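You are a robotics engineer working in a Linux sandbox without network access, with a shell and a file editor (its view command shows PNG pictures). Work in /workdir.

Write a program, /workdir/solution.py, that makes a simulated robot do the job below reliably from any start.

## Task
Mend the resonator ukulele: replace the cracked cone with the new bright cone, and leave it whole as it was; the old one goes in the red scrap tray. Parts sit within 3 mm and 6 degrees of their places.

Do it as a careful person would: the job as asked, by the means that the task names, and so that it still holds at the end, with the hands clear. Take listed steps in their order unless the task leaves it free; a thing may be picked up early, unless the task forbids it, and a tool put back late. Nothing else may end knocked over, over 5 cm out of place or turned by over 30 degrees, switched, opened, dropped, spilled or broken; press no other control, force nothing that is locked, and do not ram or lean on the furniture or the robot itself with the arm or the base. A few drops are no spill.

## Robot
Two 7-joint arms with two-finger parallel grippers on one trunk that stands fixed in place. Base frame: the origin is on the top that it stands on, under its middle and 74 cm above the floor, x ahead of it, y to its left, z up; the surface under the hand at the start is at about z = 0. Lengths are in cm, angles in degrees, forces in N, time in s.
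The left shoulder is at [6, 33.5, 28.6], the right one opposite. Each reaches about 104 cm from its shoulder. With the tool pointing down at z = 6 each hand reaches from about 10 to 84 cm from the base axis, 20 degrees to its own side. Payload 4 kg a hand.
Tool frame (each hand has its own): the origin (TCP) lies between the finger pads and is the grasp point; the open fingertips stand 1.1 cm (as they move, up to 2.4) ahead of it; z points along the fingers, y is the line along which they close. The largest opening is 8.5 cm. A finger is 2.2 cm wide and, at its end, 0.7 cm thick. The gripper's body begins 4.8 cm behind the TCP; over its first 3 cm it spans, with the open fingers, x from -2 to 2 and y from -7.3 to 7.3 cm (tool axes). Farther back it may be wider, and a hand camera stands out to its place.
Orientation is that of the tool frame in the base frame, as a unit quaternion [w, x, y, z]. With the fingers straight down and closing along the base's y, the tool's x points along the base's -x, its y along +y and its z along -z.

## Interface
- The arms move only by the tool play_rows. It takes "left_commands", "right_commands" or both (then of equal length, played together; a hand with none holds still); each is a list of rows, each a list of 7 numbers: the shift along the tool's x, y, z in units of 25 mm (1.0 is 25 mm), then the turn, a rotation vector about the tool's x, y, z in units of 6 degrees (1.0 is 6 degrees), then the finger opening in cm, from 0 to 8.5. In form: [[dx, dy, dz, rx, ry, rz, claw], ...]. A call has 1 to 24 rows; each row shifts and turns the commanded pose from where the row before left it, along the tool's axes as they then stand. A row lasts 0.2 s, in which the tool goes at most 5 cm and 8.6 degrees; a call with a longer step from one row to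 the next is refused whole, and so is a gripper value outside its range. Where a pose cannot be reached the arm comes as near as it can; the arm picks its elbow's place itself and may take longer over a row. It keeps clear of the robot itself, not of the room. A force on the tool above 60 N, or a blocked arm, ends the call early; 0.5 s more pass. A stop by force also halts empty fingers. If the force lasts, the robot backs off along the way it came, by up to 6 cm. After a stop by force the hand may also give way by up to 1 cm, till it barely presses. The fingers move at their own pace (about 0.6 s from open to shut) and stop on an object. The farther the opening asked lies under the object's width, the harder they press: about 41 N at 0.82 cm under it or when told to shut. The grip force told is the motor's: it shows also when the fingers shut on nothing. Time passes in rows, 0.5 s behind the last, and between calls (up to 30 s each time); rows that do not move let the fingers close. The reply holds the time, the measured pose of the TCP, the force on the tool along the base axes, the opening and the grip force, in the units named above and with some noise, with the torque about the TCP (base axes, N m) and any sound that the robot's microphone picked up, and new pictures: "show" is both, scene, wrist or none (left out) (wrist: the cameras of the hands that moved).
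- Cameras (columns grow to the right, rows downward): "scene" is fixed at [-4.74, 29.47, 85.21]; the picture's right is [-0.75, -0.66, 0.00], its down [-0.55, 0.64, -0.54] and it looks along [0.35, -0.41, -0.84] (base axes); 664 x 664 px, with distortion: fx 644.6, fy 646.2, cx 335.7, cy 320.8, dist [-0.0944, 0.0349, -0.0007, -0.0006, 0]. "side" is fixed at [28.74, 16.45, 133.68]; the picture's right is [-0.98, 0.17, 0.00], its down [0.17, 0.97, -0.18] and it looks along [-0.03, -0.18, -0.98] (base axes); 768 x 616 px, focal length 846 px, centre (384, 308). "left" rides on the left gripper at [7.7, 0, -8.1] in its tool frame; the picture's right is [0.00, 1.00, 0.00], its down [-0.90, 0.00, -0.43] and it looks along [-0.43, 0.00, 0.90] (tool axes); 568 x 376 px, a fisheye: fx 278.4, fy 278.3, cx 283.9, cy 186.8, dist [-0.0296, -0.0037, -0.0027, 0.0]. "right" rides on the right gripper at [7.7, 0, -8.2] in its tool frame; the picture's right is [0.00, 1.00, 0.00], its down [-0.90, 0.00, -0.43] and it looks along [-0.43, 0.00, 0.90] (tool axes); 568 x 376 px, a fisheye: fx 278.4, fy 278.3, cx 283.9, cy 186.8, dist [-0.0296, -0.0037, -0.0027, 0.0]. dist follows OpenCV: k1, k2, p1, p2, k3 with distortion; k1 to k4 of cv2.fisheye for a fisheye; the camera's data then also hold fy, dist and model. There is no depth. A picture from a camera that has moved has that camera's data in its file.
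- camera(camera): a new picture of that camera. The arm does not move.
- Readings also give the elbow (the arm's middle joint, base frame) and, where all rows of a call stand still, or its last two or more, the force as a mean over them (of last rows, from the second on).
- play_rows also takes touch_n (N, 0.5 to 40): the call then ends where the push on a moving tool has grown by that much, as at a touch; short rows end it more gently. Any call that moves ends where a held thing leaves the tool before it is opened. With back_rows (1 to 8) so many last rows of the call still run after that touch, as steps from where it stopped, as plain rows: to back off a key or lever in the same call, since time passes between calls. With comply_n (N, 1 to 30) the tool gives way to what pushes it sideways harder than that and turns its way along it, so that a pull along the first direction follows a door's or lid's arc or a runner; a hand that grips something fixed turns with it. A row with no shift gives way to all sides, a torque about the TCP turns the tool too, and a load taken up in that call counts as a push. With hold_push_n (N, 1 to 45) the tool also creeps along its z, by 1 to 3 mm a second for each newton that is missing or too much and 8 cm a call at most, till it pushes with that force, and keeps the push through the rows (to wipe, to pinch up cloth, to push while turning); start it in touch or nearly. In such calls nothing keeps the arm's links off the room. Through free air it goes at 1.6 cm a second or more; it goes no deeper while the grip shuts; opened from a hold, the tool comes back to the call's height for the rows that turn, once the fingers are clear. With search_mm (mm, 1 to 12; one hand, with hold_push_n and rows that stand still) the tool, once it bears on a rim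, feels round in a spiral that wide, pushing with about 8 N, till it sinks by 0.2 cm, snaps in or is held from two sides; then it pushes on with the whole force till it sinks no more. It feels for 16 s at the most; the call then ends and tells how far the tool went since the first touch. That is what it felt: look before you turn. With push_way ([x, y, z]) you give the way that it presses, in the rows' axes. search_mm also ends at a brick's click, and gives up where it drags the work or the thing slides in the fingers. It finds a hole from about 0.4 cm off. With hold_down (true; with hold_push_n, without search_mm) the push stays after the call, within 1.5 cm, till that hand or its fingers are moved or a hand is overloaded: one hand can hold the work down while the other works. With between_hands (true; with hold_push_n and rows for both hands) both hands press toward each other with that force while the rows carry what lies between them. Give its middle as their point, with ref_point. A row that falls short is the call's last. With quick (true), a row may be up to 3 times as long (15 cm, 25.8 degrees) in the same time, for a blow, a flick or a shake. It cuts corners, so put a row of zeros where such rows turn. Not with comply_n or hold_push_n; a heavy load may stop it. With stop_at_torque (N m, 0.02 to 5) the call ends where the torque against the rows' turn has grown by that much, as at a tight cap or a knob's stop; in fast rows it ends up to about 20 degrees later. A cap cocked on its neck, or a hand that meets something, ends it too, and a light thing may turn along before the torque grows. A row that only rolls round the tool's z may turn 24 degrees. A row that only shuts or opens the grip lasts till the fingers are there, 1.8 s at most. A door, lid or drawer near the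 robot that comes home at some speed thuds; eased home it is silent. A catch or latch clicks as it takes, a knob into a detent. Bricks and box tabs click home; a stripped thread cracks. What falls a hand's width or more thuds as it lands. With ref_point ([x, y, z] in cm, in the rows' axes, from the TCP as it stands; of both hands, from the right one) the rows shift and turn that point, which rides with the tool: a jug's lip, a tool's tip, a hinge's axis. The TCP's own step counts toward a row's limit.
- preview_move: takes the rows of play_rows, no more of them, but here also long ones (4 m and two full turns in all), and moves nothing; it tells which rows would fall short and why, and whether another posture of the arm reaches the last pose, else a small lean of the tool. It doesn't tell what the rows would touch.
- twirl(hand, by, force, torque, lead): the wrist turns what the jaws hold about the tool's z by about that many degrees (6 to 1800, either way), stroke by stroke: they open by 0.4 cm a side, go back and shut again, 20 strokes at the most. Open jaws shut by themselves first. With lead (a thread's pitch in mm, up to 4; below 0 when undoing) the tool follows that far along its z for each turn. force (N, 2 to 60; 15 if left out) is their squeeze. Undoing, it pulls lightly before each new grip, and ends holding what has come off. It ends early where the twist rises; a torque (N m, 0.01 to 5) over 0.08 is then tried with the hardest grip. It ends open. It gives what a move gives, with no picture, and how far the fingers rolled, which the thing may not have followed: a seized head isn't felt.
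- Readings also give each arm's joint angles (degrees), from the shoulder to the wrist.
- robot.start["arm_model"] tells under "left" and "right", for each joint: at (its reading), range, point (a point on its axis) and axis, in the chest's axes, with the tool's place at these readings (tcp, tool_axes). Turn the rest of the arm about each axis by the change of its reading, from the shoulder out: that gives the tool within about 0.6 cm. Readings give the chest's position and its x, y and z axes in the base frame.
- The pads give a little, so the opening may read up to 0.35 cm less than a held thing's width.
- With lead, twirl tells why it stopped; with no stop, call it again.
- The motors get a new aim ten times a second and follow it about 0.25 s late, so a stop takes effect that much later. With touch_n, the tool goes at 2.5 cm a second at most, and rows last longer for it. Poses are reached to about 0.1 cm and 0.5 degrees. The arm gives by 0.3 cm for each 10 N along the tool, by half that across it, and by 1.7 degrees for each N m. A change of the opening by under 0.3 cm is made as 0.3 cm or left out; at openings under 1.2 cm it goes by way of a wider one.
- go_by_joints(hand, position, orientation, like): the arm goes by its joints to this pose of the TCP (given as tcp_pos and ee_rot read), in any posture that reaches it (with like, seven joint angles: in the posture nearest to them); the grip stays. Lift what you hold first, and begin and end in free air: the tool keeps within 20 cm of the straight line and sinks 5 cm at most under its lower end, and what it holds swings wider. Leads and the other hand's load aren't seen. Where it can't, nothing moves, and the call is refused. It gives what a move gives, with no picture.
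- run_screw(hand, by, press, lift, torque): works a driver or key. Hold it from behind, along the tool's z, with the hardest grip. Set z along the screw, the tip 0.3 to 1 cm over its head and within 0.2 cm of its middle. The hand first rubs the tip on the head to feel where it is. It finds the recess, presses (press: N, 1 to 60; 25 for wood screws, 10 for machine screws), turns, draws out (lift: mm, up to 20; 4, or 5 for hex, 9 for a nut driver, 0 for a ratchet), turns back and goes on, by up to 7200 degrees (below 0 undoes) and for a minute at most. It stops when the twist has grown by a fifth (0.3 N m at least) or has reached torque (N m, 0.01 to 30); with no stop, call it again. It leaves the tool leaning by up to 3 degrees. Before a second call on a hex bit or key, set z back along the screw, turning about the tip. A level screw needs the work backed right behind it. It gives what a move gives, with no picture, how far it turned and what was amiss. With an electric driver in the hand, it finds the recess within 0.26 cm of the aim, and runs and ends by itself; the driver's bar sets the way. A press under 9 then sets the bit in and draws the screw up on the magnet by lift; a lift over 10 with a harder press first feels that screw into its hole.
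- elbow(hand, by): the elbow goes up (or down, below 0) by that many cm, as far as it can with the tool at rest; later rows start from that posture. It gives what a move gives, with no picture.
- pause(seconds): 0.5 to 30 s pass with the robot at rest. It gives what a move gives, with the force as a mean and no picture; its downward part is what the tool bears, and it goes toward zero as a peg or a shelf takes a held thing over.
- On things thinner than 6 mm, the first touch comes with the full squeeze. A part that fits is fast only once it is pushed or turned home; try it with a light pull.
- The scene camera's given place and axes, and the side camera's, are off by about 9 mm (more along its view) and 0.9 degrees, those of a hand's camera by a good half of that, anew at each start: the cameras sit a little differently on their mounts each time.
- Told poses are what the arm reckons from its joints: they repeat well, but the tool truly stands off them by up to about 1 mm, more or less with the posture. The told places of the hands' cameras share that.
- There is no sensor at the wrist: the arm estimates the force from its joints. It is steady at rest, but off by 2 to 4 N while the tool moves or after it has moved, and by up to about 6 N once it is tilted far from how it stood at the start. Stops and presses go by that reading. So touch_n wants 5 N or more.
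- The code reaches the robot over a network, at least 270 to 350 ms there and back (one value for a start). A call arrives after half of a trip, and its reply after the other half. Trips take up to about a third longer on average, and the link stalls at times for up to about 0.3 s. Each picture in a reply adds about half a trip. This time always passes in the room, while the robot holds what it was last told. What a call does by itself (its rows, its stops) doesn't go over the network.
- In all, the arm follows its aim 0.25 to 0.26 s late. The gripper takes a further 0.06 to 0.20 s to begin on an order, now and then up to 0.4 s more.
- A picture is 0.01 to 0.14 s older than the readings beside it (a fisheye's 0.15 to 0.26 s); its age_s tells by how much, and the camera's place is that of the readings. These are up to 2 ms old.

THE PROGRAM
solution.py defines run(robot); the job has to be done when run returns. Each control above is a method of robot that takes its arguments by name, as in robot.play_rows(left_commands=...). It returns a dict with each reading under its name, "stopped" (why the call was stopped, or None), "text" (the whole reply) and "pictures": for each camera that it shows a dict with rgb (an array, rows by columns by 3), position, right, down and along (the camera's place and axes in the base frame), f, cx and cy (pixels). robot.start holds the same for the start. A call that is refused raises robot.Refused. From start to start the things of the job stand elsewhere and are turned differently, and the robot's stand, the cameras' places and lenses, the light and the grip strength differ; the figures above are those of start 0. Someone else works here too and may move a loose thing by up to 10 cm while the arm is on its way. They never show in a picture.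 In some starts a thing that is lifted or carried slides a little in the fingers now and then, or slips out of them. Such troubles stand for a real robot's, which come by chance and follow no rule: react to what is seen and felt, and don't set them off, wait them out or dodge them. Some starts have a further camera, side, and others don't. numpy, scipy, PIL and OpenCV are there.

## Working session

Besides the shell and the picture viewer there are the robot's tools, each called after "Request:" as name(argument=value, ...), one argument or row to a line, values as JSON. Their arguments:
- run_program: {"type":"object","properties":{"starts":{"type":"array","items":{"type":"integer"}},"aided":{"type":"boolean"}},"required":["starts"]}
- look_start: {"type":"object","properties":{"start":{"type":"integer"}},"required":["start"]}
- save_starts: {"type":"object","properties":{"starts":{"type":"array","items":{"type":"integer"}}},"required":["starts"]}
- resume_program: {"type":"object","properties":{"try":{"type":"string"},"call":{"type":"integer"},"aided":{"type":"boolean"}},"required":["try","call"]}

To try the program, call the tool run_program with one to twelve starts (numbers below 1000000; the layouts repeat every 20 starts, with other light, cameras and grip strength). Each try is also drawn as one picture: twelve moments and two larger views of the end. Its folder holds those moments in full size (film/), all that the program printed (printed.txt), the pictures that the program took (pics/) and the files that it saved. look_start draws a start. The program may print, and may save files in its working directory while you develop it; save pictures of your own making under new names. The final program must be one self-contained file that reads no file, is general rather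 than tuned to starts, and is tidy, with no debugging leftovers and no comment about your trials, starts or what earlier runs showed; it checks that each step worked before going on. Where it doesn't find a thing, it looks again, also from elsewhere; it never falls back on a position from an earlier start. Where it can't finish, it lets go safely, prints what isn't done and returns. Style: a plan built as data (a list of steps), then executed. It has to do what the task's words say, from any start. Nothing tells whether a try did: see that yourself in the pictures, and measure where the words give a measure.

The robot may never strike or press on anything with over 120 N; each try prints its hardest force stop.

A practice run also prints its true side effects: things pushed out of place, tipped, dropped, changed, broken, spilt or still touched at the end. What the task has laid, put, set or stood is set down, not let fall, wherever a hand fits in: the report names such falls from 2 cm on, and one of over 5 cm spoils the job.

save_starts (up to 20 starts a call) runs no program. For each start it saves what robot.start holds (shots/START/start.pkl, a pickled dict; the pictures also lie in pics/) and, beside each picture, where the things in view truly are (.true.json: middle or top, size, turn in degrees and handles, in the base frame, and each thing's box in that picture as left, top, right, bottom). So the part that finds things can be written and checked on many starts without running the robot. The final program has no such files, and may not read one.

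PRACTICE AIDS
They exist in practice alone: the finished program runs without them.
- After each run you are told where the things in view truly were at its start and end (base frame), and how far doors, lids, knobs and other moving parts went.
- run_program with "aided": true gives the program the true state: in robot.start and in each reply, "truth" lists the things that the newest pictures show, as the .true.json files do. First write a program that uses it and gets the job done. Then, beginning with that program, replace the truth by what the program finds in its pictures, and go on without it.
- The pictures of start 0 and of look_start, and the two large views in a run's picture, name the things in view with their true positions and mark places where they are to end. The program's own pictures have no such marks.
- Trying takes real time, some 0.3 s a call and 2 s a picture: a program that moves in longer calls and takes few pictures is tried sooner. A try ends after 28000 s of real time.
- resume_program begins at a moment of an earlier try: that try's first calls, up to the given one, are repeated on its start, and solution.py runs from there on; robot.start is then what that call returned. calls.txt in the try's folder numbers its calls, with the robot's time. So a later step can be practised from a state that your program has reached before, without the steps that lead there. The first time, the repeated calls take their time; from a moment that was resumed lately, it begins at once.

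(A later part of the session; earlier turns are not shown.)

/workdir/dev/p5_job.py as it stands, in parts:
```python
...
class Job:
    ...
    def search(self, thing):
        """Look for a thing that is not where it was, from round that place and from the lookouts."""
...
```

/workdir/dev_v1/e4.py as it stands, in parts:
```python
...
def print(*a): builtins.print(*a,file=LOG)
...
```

Request:
run_program(
  starts=[3,12,35,6],
  aided=true,
)

```text
start 3: the program ran to its end; ended at 403 s after 221 calls; force stops 0; side effects: none; picture: runs/011_start3/film.png
truly, at the start (base frame, cm): bright cone middle [27.3, 16.5, 1.6], turned -90.0 degrees; bridge biscuit middle [39.8, -4.5, 7.2], turned -90.0 degrees; cover plate middle [39.8, -4.5, 7.4], turned -90.0 degrees; cracked cone middle [39.8, -4.5, 5.0], turned -90.0 degrees; red scrap tray top [31.3, -28.0, 0.4], turned 90.0 degrees; resonator ukulele middle [39.8, 14.5, 3.5], turned -90.0 degrees; red scrap tray middle [31.3, -28.0, 1.0], turned -90.0 degrees; ukulele leaflet middle [62.4, -1.4, 13.3], turned -91.0 degrees
truly, at the end (base frame, cm): bright cone middle [39.7, -4.4, 5.0], turned -90.0 degrees; bridge biscuit middle [39.8, -4.4, 7.2], turned -90.0 degrees; cover plate middle [39.8, -4.5, 7.4], turned -90.0 degrees; cracked cone middle [31.3, -27.9, 2.0], turned -105.0 degrees; red scrap tray top [31.3, -28.0, 0.4], turned 90.0 degrees

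start 12: the program ran to its end; ended at 419 s after 227 calls; force stops 0; side effects: none; picture: runs/011_start12/film.png
truly, at the start (base frame, cm): bright cone middle [27.3, 16.5, 1.6], turned -90.0 degrees; bridge biscuit middle [39.8, -4.5, 7.2], turned -90.0 degrees; cover plate middle [39.8, -4.5, 7.4], turned -90.0 degrees; cracked cone middle [39.8, -4.5, 5.0], turned -90.0 degrees; red scrap tray top [31.3, -28.0, 0.4], turned 90.0 degrees; red scrap tray middle [31.3, -28.0, 1.0], turned -90.0 degrees; resonator ukulele middle [39.8, 14.5, 3.5], turned -90.0 degrees; ukulele leaflet middle [62.4, 2.2, 13.3], turned -89.0 degrees
truly, at the end (base frame, cm): bright cone middle [39.8, -4.5, 5.0], turned -92.0 degrees; bridge biscuit middle [39.8, -4.5, 7.2], turned -90.0 degrees; cover plate middle [39.8, -4.5, 7.4], turned -90.0 degrees; cracked cone middle [31.3, -28.3, 2.0], turned -105.0 degrees; red scrap tray top [31.3, -28.0, 0.4], turned 90.0 degrees

start 35: the program ran to its end; ended at 395 s after 224 calls; force stops 0; side effects: none; picture: runs/011_start35/film.png
truly, at the start (base frame, cm): bright cone middle [27.3, 16.5, 1.6], turned -90.0 degrees; bridge biscuit middle [39.8, -4.5, 7.2], turned -90.0 degrees; cover plate middle [39.8, -4.5, 7.4], turned -90.0 degrees; cracked cone middle [39.8, -4.5, 5.0], turned -90.0 degrees; red scrap tray top [31.3, -28.0, 0.4], turned 90.0 degrees; resonator ukulele middle [39.8, 14.5, 3.5], turned -90.0 degrees; ukulele leaflet middle [63.0, -1.4, 13.3], turned -91.0 degrees; red scrap tray middle [31.3, -28.0, 1.0], turned -90.0 degrees
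truly, at the end (base frame, cm): bright cone middle [39.8, -4.6, 5.0], turned -90.0 degrees; bridge biscuit middle [39.8, -4.5, 7.2], turned -90.0 degrees; cover plate middle [39.8, -4.5, 7.4], turned -90.0 degrees; cracked cone middle [31.3, -28.3, 2.0], turned -105.0 degrees; red scrap tray top [31.3, -28.0, 0.4], turned 90.0 degrees

start 6: the program ran to its end; ended at 470 s after 247 calls; force stops 0; side effects: none; picture: runs/011_start6/film.png
truly, at the start (base frame, cm): bright cone middle [17.3, 16.5, 1.6], turned -90.0 degrees; bridge biscuit middle [29.8, -4.5, 7.2], turned -90.0 degrees; cover plate middle [29.8, -4.5, 7.4], turned -90.0 degrees; cracked cone middle [29.8, -4.5, 5.0], turned -90.0 degrees; red scrap tray top [21.3, -28.0, 0.4], turned 90.0 degrees; ukulele leaflet middle [53.2, 2.0, 13.3], turned -91.0 degrees; resonator ukulele middle [29.8, 14.5, 3.5], turned -90.0 degrees; red scrap tray middle [21.3, -28.0, 1.0], turned -90.0 degrees
truly, at the end (base frame, cm): bright cone middle [29.8, -4.5, 5.0], turned -106.0 degrees; bridge biscuit middle [29.8, -4.5, 7.2], turned -90.0 degrees; cover plate middle [29.8, -4.5, 7.4], turned -90.0 degrees; cracked cone middle [21.3, -28.1, 2.0], turned -87.0 degrees; red scrap tray top [21.3, -28.0, 0.4], turned 90.0 degrees
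```

View /workdir/runs/011_start6/film.png

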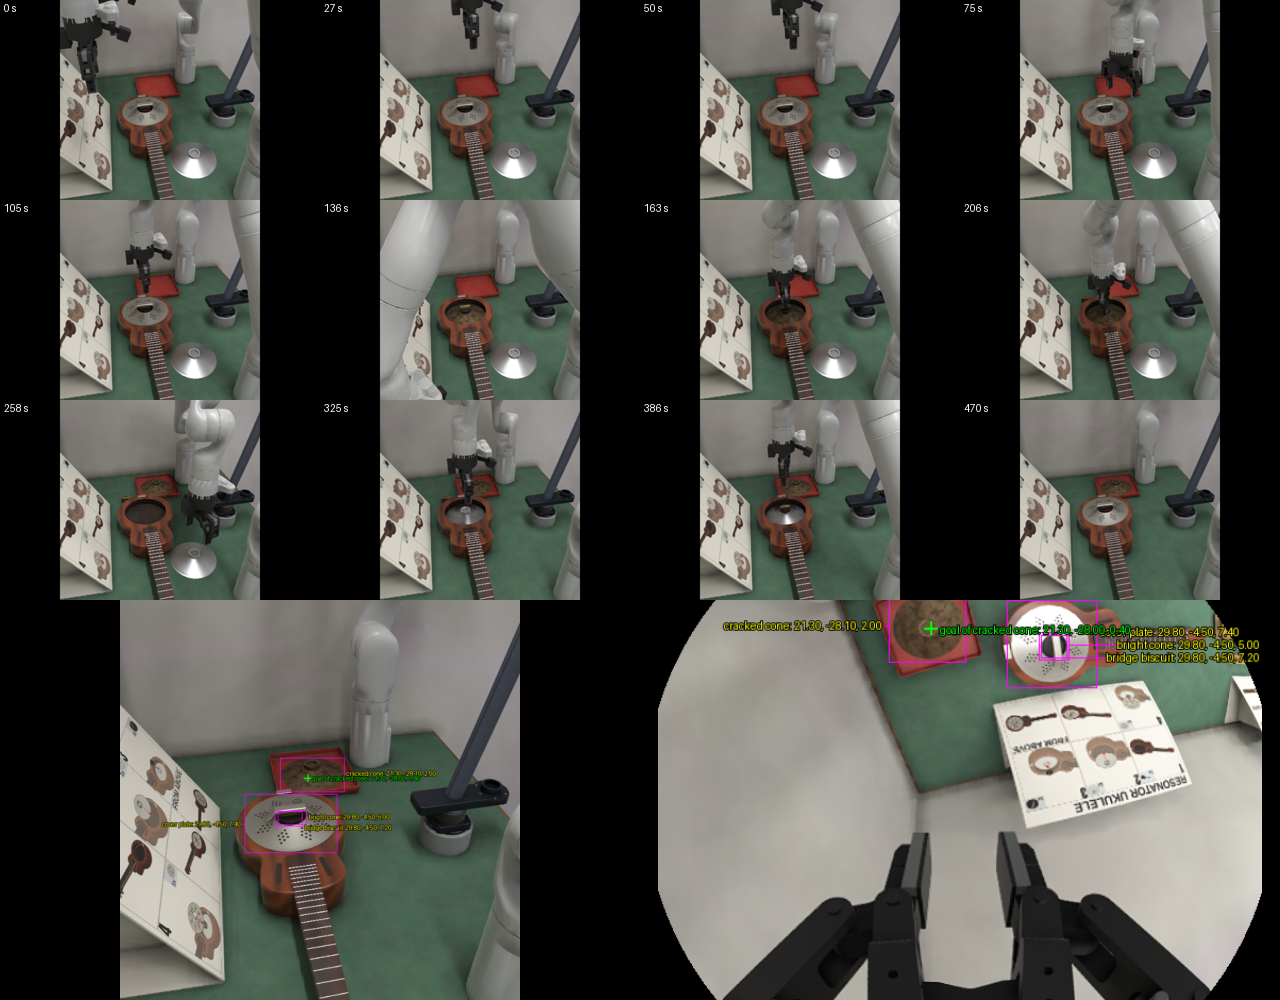

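```bash
cd /workdir && cat > tmp/lg.py <<'EOF'
import sys,glob,re,numpy as np
for d in sorted(glob.glob('/workdir/runs/'+sys.argv[1])):
    print('==',d);cal=True
    for l in open(d+'/log.txt'):
        l=l.rstrip()
        if 'SURVEY' in l: cal=False
        m=re.search(r'err \[(.*?)\]',l);e=np.array([float(x) for x in m[1].split()]) if m else np.zeros(3)
        show=any(k in l for k in ('!!','setback','feel','SEARCH','TURN_OVER','False','Traceback','not done')) or ' None' in l and 'ukulele' not in l
        show|='text' in l and not re.search("heard: (pop|snap)'\]|force",l)
        show|=(not cal) and np.abs(e).max()>.25
        m=re.search(r'yaw \S+ \[(.*?)\] err',l)
        if m and not cal:
            s=np.array([float(x) for x in m[1].split()]);show|=s[0]<.68 or s.mean()<.8
        if 'choose' in l and '-c' in sys.argv: show=True
        if show: print(l[:190])
EOF
python3 tmp/lg.py '011_*' -c
```

```text
== /workdir/runs/011_start12
[ 40   82.7]   choose left cost 10.8 yaw -0 lean 0 -> [58. 38.  0.] tilt 0.0 yaw 29.9 0.1s
[ 62  124.6]   choose left cost 3.9 yaw -0 lean 0 -> [ 22. -10.   0.] tilt 0.0 yaw -0.1 0.1s
[ 82  162.6]   choose left cost 0.2 yaw -0 lean 0 -> [ 31.21 -28.09   0.4 ] tilt 0.0 yaw -15.1 0.0s
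[ 86  169.4]   find red tray [23, 24] [ 31.33 -28.27   0.  ] tilt 0.0 yaw -0.1 [0.69 0.96 0.96] err [ 0.03 -0.27  0.  ] true tilt 0 yaw 0 0.1s
[ 86  169.4]   choose left cost 0.2 yaw -0 lean 0 -> [ 31.33 -28.27   0.4 ] tilt 0.0 yaw -15.1 0.0s
[113  215.2]   choose left cost 2.9 yaw -0 lean 0 -> [39.73 -4.52  3.4 ] tilt 0.0 yaw -0.1 0.0s
[117  222.4]   choose left cost 2.9 yaw -0 lean 0 -> [39.75 -4.47  3.4 ] tilt 0.0 yaw -0.1 0.0s
[125  238.7]   choose left cost 5.8 yaw 15 lean 15 -> [39.75 -4.47  3.4 ] tilt 0.0 yaw -0.1 0.0s
[152  283.9]   choose left cost 0.2 yaw -0 lean 0 -> [39.72 -4.5   6.1 ] tilt 0.0 yaw -0.3 0.0s
[156  290.1]   choose left cost 0.2 yaw -0 lean 0 -> [39.76 -4.5   6.1 ] tilt 0.0 yaw -0.3 0.0s
[180  331.0]   choose left cost 0.9 yaw 30 lean 0 -> [39.75 -4.46  5.4 ] tilt 0.0 yaw -0.3 0.1s
[184  336.9]   choose left cost 1.1 yaw 30 lean 0 -> [39.75 -4.46  5.4 ] tilt 0.0 yaw -0.3 0.1s
== /workdir/runs/011_start3
[ 40   83.1]   choose left cost 10.0 yaw -0 lean 0 -> [58. 34.  0.] tilt 0.0 yaw 30.0 0.1s
[ 62  124.6]   choose left cost 3.9 yaw -0 lean 0 -> [ 22. -10.   0.] tilt 0.0 yaw -0.0 0.2s
[ 84  163.2]   choose left cost 0.2 yaw -0 lean 0 -> [ 31.29 -27.99   0.4 ] tilt 0.0 yaw -15.0 0.0s
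[ 88  170.1]   choose left cost 0.2 yaw -0 lean 0 -> [ 31.29 -27.98   0.4 ] tilt 0.0 yaw -15.0 0.0s
[115  215.4]   choose left cost 3.1 yaw -0 lean 0 -> [39.68 -4.46  3.4 ] tilt 0.0 yaw -0.0 0.0s
[119  222.6]   choose left cost 3.1 yaw -0 lean 0 -> [39.69 -4.47  3.4 ] tilt 0.0 yaw -0.0 0.0s
[146  270.1]   choose left cost 0.2 yaw -0 lean 0 -> [39.72 -4.44  6.1 ] tilt 0.0 yaw -0.1 0.0s
[150  275.7]   choose left cost 0.2 yaw -0 lean 0 -> [39.69 -4.44  6.1 ] tilt 0.0 yaw -0.2 0.0s
[174  316.9]   choose left cost 1.2 yaw 30 lean 0 -> [39.68 -4.48  5.4 ] tilt 0.0 yaw -0.2 0.1s
[178  322.9]   choose left cost 0.9 yaw 30 lean 0 -> [39.71 -4.49  5.4 ] tilt 0.0 yaw -0.1 0.1s
== /workdir/runs/011_start35
[ 40   80.9]   choose left cost 10.0 yaw -0 lean 0 -> [58. 34.  0.] tilt 0.0 yaw 30.0 0.2s
[ 65  124.0]   choose left cost 3.9 yaw -0 lean 0 -> [22.  0.  0.] tilt 0.0 yaw -0.0 0.2s
[ 87  161.5]   choose left cost 0.2 yaw -0 lean 0 -> [ 31.4  -28.18   0.4 ] tilt 0.0 yaw -0.0 0.0s
[ 91  168.9]   find red tray [24, 25] [ 31.39 -28.29  -0.  ] tilt 0.0 yaw -0.1 [0.68 0.97 0.97] err [ 0.09 -0.29 -0.  ] true tilt 0 yaw 0 0.1s
[ 91  168.9]   choose left cost 0.2 yaw -0 lean 0 -> [ 31.39 -28.29   0.4 ] tilt 0.0 yaw -15.0 0.0s
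[118  212.9]   find red tray [32, 33] [ 31.39 -28.29  -0.  ] tilt 0.0 yaw -0.1 [0.72 0.99 0.99] err [ 0.09 -0.29 -0.  ] true tilt 0 yaw 0 0.1s
[118  212.9]   choose left cost 2.8 yaw -0 lean 0 -> [39.87 -4.55  3.4 ] tilt 0.0 yaw -0.0 0.0s
[122  219.7]   choose left cost 2.8 yaw -0 lean 0 -> [39.85 -4.51  3.4 ] tilt 0.0 yaw -0.0 0.1s
[149  265.6]   choose left cost 0.2 yaw 0 lean 0 -> [39.8  -4.56  6.1 ] tilt 0.0 yaw -0.1 0.0s
[153  271.2]   choose left cost 0.2 yaw 0 lean 0 -> [39.82 -4.57  6.1 ] tilt 0.0 yaw -0.1 0.0s
[177  310.7]   choose left cost 1.1 yaw 30 lean 0 -> [39.87 -4.49  5.4 ] tilt 0.0 yaw -0.1 0.1s
[181  316.4]   choose left cost 1.1 yaw 30 lean 0 -> [39.87 -4.48  5.4 ] tilt 0.0 yaw -0.1 0.1s
== /workdir/runs/011_start6
[ 46   99.3]   choose left cost 10.8 yaw -0 lean 0 -> [48. 38.  0.] tilt 0.0 yaw 29.9 0.1s
[ 68  140.0]   choose left cost 5.6 yaw -0 lean 0 -> [ 36. -20.   0.] tilt 0.0 yaw -0.1 0.2s
[ 90  179.1]   choose left cost 0.2 yaw -15 lean 0 -> [ 21.32 -28.07   0.4 ] tilt 0.0 yaw -0.1 0.0s
[ 94  185.9]   choose left cost 0.2 yaw -15 lean 0 -> [ 21.3  -27.99   0.4 ] tilt 0.0 yaw -0.1 0.0s
[121  230.4]   choose right cost 6.6 yaw 15 lean 0 -> [29.79 -4.49  3.4 ] tilt 0.0 yaw -0.1 0.0s
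[131  253.7]   choose right cost 0.6 yaw 15 lean 0 -> [29.79 -4.58  3.4 ] tilt 0.0 yaw -0.1 0.0s
[140  271.1]   choose right cost 9.4 yaw 30 lean 0 -> [29.79 -4.58  3.4 ] tilt 0.0 yaw -15.1 0.0s
[167  322.1]   choose right cost 0.8 yaw -0 lean 0 -> [29.81 -4.57  6.1 ] tilt 0.0 yaw -0.4 0.0s
[171  328.0]   choose right cost 0.8 yaw -0 lean 0 -> [29.82 -4.57  6.1 ] tilt 0.0 yaw -0.4 0.0s
[193  365.8]   choose left cost 7.2 yaw 30 lean 0 -> [29.78 -4.57  5.4 ] tilt 0.0 yaw -0.4 0.1s
[204  388.7]   choose left cost 1.2 yaw 30 lean 0 -> [29.75 -4.42  5.4 ] tilt 0.0 yaw -0.2 0.1s/workdir/tmp/lg.py:9: SyntaxWarning: invalid escape sequence '\]'
  show|='text' in l and not re.search("heard: (pop|snap)'\]|force",l)
```

Request:
run_program(
  starts=[40,41,42,43,44,45,47,48,49,50,51,53],
  aided=true,
)

```text
start 40: the program ran to its end; ended at 419 s after 222 calls; force stops 0; side effects: none; picture: runs/012_start40/film.png
truly, at the start (base frame, cm): bright cone middle [27.3, 16.5, 1.6], turned -90.0 degrees; bridge biscuit middle [39.8, -4.5, 7.2], turned -90.0 degrees; cover plate middle [39.8, -4.5, 7.4], turned -90.0 degrees; cracked cone middle [39.8, -4.5, 5.0], turned -90.0 degrees; red scrap tray top [31.3, -28.0, 0.4], turned 90.0 degrees; resonator ukulele middle [39.8, 14.5, 3.5], turned -90.0 degrees; ukulele leaflet middle [62.6, 2.9, 13.3], turned -91.0 degrees; red scrap tray middle [31.3, -28.0, 1.0], turned -90.0 degrees
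truly, at the end (base frame, cm): bright cone middle [39.8, -4.7, 5.0], turned -90.0 degrees; bridge biscuit middle [39.7, -4.7, 7.2], turned -90.0 degrees; cover plate middle [39.7, -4.5, 7.4], turned -90.0 degrees; cracked cone middle [31.3, -28.2, 2.0], turned -105.0 degrees; red scrap tray top [31.3, -28.0, 0.4], turned 90.0 degrees

start 41: the program ran to its end; ended at 446 s after 226 calls; force stops 0; side effects: none; picture: runs/012_start41/film.png
truly, at the start (base frame, cm): bright cone middle [27.3, 11.5, 1.6], turned -90.0 degrees; bridge biscuit middle [39.8, -9.5, 7.2], turned -90.0 degrees; cover plate middle [39.8, -9.5, 7.4], turned -90.0 degrees; cracked cone middle [39.8, -9.5, 5.0], turned -90.0 degrees; red scrap tray top [31.3, -33.0, 0.4], turned 90.0 degrees; ukulele leaflet middle [61.7, 3.9, 13.3], turned -89.0 degrees; resonator ukulele middle [39.8, 9.5, 3.5], turned -90.0 degrees; red scrap tray middle [31.3, -33.0, 1.0], turned -90.0 degrees
truly, at the end (base frame, cm): bright cone middle [39.8, -9.5, 5.0], turned -90.0 degrees; bridge biscuit middle [39.8, -9.5, 7.2], turned -90.0 degrees; cover plate middle [39.8, -9.5, 7.4], turned -90.0 degrees; cracked cone middle [31.4, -32.9, 2.0], turned -90.0 degrees; red scrap tray top [31.3, -33.0, 0.4], turned 90.0 degrees

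start 42: the program ran to its end; ended at 423 s after 222 calls; force stops 0; side effects: none; picture: runs/012_start42/film.png
truly, at the start (base frame, cm): bright cone middle [22.3, 11.5, 1.6], turned -90.0 degrees; bridge biscuit middle [34.8, -9.5, 7.2], turned -90.0 degrees; cover plate middle [34.8, -9.5, 7.4], turned -90.0 degrees; cracked cone middle [34.8, -9.5, 5.0], turned -90.0 degrees; red scrap tray top [26.3, -33.0, 0.4], turned 90.0 degrees; resonator ukulele middle [34.8, 9.5, 3.5], turned -90.0 degrees; ukulele leaflet middle [57.0, -2.8, 13.3], turned -89.0 degrees; red scrap tray middle [26.3, -33.0, 1.0], turned -90.0 degrees
truly, at the end (base frame, cm): bright cone middle [34.8, -9.5, 5.0], turned -90.0 degrees; bridge biscuit middle [34.8, -9.5, 7.2], turned -90.0 degrees; cover plate middle [34.7, -9.4, 7.4], turned -90.0 degrees; cracked cone middle [26.3, -33.3, 2.0], turned -90.0 degrees; red scrap tray top [26.3, -33.0, 0.4], turned 90.0 degrees

start 43: the program ran to its end; ended at 508 s after 258 calls; force stops 0; side effects: none; picture: runs/012_start43/film.png
truly, at the start (base frame, cm): bright cone middle [27.3, 16.5, 1.6], turned -90.0 degrees; bridge biscuit middle [39.8, -4.5, 7.2], turned -90.0 degrees; cover plate middle [39.8, -4.5, 7.4], turned -90.0 degrees; cracked cone middle [39.8, -4.5, 5.0], turned -90.0 degrees; red scrap tray top [31.3, -28.0, 0.4], turned 90.0 degrees; resonator ukulele middle [39.8, 14.5, 3.5], turned -90.0 degrees; ukulele leaflet middle [62.4, -1.4, 13.3], turned -91.0 degrees; red scrap tray middle [31.3, -28.0, 1.0], turned -90.0 degrees
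truly, at the end (base frame, cm): bright cone middle [39.7, -4.5, 5.0], turned -90.0 degrees; bridge biscuit middle [39.6, -4.5, 7.2], turned -90.0 degrees; cover plate middle [39.7, -4.5, 7.4], turned -90.0 degrees; cracked cone middle [31.3, -28.1, 2.0], turned -99.0 degrees; red scrap tray top [31.3, -28.0, 0.4], turned 90.0 degrees
setback (put the cover plate back): the cover plate slipped out of the fingers

start 44: the program ran to its end; ended at 435 s after 243 calls; force stops 0; side effects: none; picture: runs/012_start44/film.png
truly, at the start (base frame, cm): bright cone middle [27.3, 16.5, 1.6], turned -90.0 degrees; bridge biscuit middle [39.8, -4.5, 7.2], turned -90.0 degrees; cover plate middle [39.8, -4.5, 7.4], turned -90.0 degrees; cracked cone middle [39.8, -4.5, 5.0], turned -90.0 degrees; red scrap tray top [31.3, -28.0, 0.4], turned 90.0 degrees; resonator ukulele middle [39.8, 14.5, 3.5], turned -90.0 degrees; ukulele leaflet middle [62.4, -0.4, 13.3], turned -93.0 degrees; red scrap tray middle [31.3, -28.0, 1.0], turned -90.0 degrees
truly, at the end (base frame, cm): bright cone middle [39.8, -4.5, 5.0], turned -90.0 degrees; bridge biscuit middle [39.7, -4.4, 7.2], turned -90.0 degrees; cover plate middle [39.8, -4.5, 7.4], turned -90.0 degrees; cracked cone middle [31.3, -27.9, 2.0], turned -96.0 degrees; red scrap tray top [31.3, -28.0, 0.4], turned 90.0 degrees
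setback (lift off the biscuit): the biscuit slipped out of the fingers

start 45: the program ran to its end; ended at 400 s after 220 calls; force stops 0; side effects: none; picture: runs/012_start45/film.png
truly, at the start (base frame, cm): bright cone middle [27.3, 16.5, 1.6], turned -90.0 degrees; bridge biscuit middle [39.8, -4.5, 7.2], turned -90.0 degrees; cover plate middle [39.8, -4.5, 7.4], turned -90.0 degrees; cracked cone middle [39.8, -4.5, 5.0], turned -90.0 degrees; red scrap tray top [31.3, -28.0, 0.4], turned 90.0 degrees; ukulele leaflet middle [62.4, 3.5, 13.3], turned -90.0 degrees; resonator ukulele middle [39.8, 14.5, 3.5], turned -90.0 degrees; red scrap tray middle [31.3, -28.0, 1.0], turned -90.0 degrees
truly, at the end (base frame, cm): bright cone middle [39.7, -4.4, 5.0], turned -90.0 degrees; bridge biscuit middle [39.7, -4.4, 7.2], turned -90.0 degrees; cover plate middle [39.7, -4.4, 7.4], turned -90.0 degrees; cracked cone middle [31.3, -28.0, 2.0], turned -105.0 degrees; red scrap tray top [31.3, -28.0, 0.4], turned 90.0 degrees

start 47: the program ran to its end; ended at 426 s after 235 calls; force stops 0; side effects: none; picture: runs/012_start47/film.png
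truly, at the start (base frame, cm): bright cone middle [27.3, 16.5, 1.6], turned -90.0 degrees; bridge biscuit middle [39.8, -4.5, 7.2], turned -90.0 degrees; cover plate middle [39.8, -4.5, 7.4], turned -90.0 degrees; cracked cone middle [39.8, -4.5, 5.0], turned -90.0 degrees; red scrap tray top [31.3, -28.0, 0.4], turned 90.0 degrees; resonator ukulele middle [39.8, 14.5, 3.5], turned -90.0 degrees; red scrap tray middle [31.3, -28.0, 1.0], turned -90.0 degrees; ukulele leaflet middle [61.5, -10.4, 13.3], turned -90.0 degrees
truly, at the end (base frame, cm): bright cone middle [39.8, -4.5, 5.0], turned -90.0 degrees; bridge biscuit middle [39.8, -4.6, 7.2], turned -90.0 degrees; cover plate middle [39.8, -4.5, 7.4], turned -90.0 degrees; cracked cone middle [31.3, -28.1, 2.0], turned -105.0 degrees; red scrap tray top [31.3, -28.0, 0.4], turned 90.0 degrees

start 48: the program ran to its end; ended at 672 s after 404 calls; force stops 38, the hardest at 75 N; side effects: uke was pushed out of place; picture: runs/012_start48/film.png
truly, at the start (base frame, cm): bright cone middle [27.3, 16.5, 1.6], turned -90.0 degrees; bridge biscuit middle [39.8, -4.5, 7.2], turned -90.0 degrees; cover plate middle [39.8, -4.5, 7.4], turned -90.0 degrees; cracked cone middle [39.8, -4.5, 5.0], turned -90.0 degrees; red scrap tray top [31.3, -28.0, 0.4], turned 90.0 degrees; red scrap tray middle [31.3, -28.0, 1.0], turned -90.0 degrees; ukulele leaflet middle [62.0, -4.0, 13.3], turned -89.0 degrees; resonator ukulele middle [39.8, 14.5, 3.5], turned -90.0 degrees
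truly, at the end (base frame, cm): bright cone middle [27.2, 16.6, 1.6], turned -90.0 degrees; bridge biscuit middle [57.3, 31.3, 7.1], turned -44.0 degrees; cover plate middle [58.4, 31.8, 8.4], turned -58.0 degrees; cracked cone middle [57.2, 31.3, 4.9], turned -61.0 degrees; red scrap tray top [31.3, -28.0, 0.4], turned 90.0 degrees
 limit at 64 N (the readings are from after the stop); the commanded pose is now the measured one
setback (lift off the cover plate): the left hand did not get there: stopped in row 7 (left hand): the force on the tool passed its limit at 63 N (the readings are from after the stop); the commanded pose is now the measured one
setback (lift off the cover plate): the left hand did not get there: stopped in row 7 (left hand): the force on the tool passed its limit at 63 N (the readings are from after the stop); the commanded pose is now the measured one
setback (lift off the cover plate): the left hand did not get there: stopped in row 7 (left hand): the force on the tool passed its limit at 63 N (the readings are from after the stop); the commanded pose is now the measured one
setback (lift off the cover plate): the left hand did not get there: stopped in row 7 (left hand): the force on the tool passed its limit at 60 N (the readings are from after the stop); the commanded pose is now the measured one
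setback (lift off the cover plate): the left hand did not get there: it fell short
setback (lift off the cover plate): the left hand did not get there: stopped in row 7 (left hand): the force on the tool passed its limit at 62 N (the readings are from after the stop); the commanded pose is now the measured one
setback (lift off the cover plate): the left hand did not get there: stopped in row 7 (left hand): the force on the tool passed its limit at 64 N (the readings are from after the stop); the commanded pose is now the measured one
setback (lift off the cover plate): the left hand did not get there: stopped in row 7 (left hand): the force on the tool passed its limit at 63 N (the readings are from after the stop); the commanded pose is now the measured one
setback (lift off the cover plate): the left hand did not get there: stopped in row 7 (left hand): the force on the tool passed its limit at 60 N (the readings are from after the stop); the commanded pose is now the measured one
setback (lift off the cover plate): the left hand did not get there: stopped in row 7 (left hand): the force on the tool passed its limit at 64 N (the readings are from after the stop); the commanded pose is now the measured one
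not done: recover from the setback; lift off the cover plate; lift off the biscuit; lay the cracked cone in the red tray; set the bright cone in the well; set the biscuit on the cone; put the cover plate back; press the cover plate home; take the hands away

start 49: the program ran to its end; ended at 466 s after 245 calls; force stops 0; side effects: none; picture: runs/012_start49/film.png
truly, at the start (base frame, cm): bright cone middle [22.3, 11.5, 1.6], turned -90.0 degrees; bridge biscuit middle [34.8, -9.5, 7.2], turned -90.0 degrees; cover plate middle [34.8, -9.5, 7.4], turned -90.0 degrees; cracked cone middle [34.8, -9.5, 5.0], turned -90.0 degrees; red scrap tray top [26.3, -33.0, 0.4], turned 90.0 degrees; ukulele leaflet middle [57.2, -2.3, 13.3], turned -92.0 degrees; resonator ukulele middle [34.8, 9.5, 3.5], turned -90.0 degrees; red scrap tray middle [26.3, -33.0, 1.0], turned -90.0 degrees
truly, at the end (base frame, cm): bright cone middle [34.8, -9.3, 5.0], turned -77.0 degrees; bridge biscuit middle [34.8, -9.3, 7.2], turned -90.0 degrees; cover plate middle [34.8, -9.5, 7.4], turned -90.0 degrees; cracked cone middle [26.3, -33.1, 2.0], turned -90.0 degrees; red scrap tray top [26.3, -33.0, 0.4], turned 90.0 degrees

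start 50: the program ran to its end; ended at 428 s after 230 calls; force stops 0; side effects: none; picture: runs/012_start50/film.png
truly, at the start (base frame, cm): bright cone middle [17.3, 11.5, 1.6], turned -90.0 degrees; bridge biscuit middle [29.8, -9.5, 7.2], turned -90.0 degrees; cover plate middle [29.8, -9.5, 7.4], turned -90.0 degrees; cracked cone middle [29.8, -9.5, 5.0], turned -90.0 degrees; red scrap tray top [21.3, -33.0, 0.4], turned 90.0 degrees; ukulele leaflet middle [53.3, -1.6, 13.3], turned -91.0 degrees; red scrap tray middle [21.3, -33.0, 1.0], turned -90.0 degrees; resonator ukulele middle [29.8, 9.5, 3.5], turned -90.0 degrees
truly, at the end (base frame, cm): bright cone middle [29.9, -9.4, 5.0], turned -89.0 degrees; bridge biscuit middle [29.9, -9.5, 7.2], turned -90.0 degrees; cover plate middle [29.8, -9.4, 7.4], turned -90.0 degrees; cracked cone middle [21.3, -33.0, 2.0], turned -108.0 degrees; red scrap tray top [21.3, -33.0, 0.4], turned 90.0 degrees

start 51: the program ran to its end; ended at 444 s after 233 calls; force stops 0; side effects: none; picture: runs/012_start51/film.png
truly, at the start (base frame, cm): bright cone middle [17.3, 16.5, 1.6], turned -90.0 degrees; bridge biscuit middle [29.8, -4.5, 7.2], turned -90.0 degrees; cover plate middle [29.8, -4.5, 7.4], turned -90.0 degrees; cracked cone middle [29.8, -4.5, 5.0], turned -90.0 degrees; red scrap tray top [21.3, -28.0, 0.4], turned 90.0 degrees; ukulele leaflet middle [52.8, -7.4, 13.3], turned -91.0 degrees; red scrap tray middle [21.3, -28.0, 1.0], turned -90.0 degrees; resonator ukulele middle [29.8, 14.5, 3.5], turned -90.0 degrees
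truly, at the end (base frame, cm): bright cone middle [29.8, -4.4, 5.0], turned -120.0 degrees; bridge biscuit middle [29.8, -4.3, 7.2], turned -90.0 degrees; cover plate middle [29.8, -4.5, 7.4], turned -90.0 degrees; cracked cone middle [21.3, -28.0, 2.0], turned -89.0 degrees; red scrap tray top [21.3, -28.0, 0.4], turned 90.0 degrees

start 53: the program ran to its end; ended at 403 s after 221 calls; force stops 0; side effects: none; picture: runs/012_start53/film.png
truly, at the start (base frame, cm): bright cone middle [27.3, 11.5, 1.6], turned -90.0 degrees; bridge biscuit middle [39.8, -9.5, 7.2], turned -90.0 degrees; cover plate middle [39.8, -9.5, 7.4], turned -90.0 degrees; cracked cone middle [39.8, -9.5, 5.0], turned -90.0 degrees; red scrap tray top [31.3, -33.0, 0.4], turned 90.0 degrees; red scrap tray middle [31.3, -33.0, 1.0], turned -90.0 degrees; resonator ukulele middle [39.8, 9.5, 3.5], turned -90.0 degrees; ukulele leaflet middle [62.0, -2.7, 13.3], turned -92.0 degrees
truly, at the end (base frame, cm): bright cone middle [39.8, -9.5, 5.0], turned -90.0 degrees; bridge biscuit middle [39.9, -9.5, 7.2], turned -90.0 degrees; cover plate middle [39.8, -9.5, 7.4], turned -90.0 degrees; cracked cone middle [31.4, -33.1, 2.0], turned -89.0 degrees; red scrap tray top [31.3, -33.0, 0.4], turned 90.0 degrees
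```

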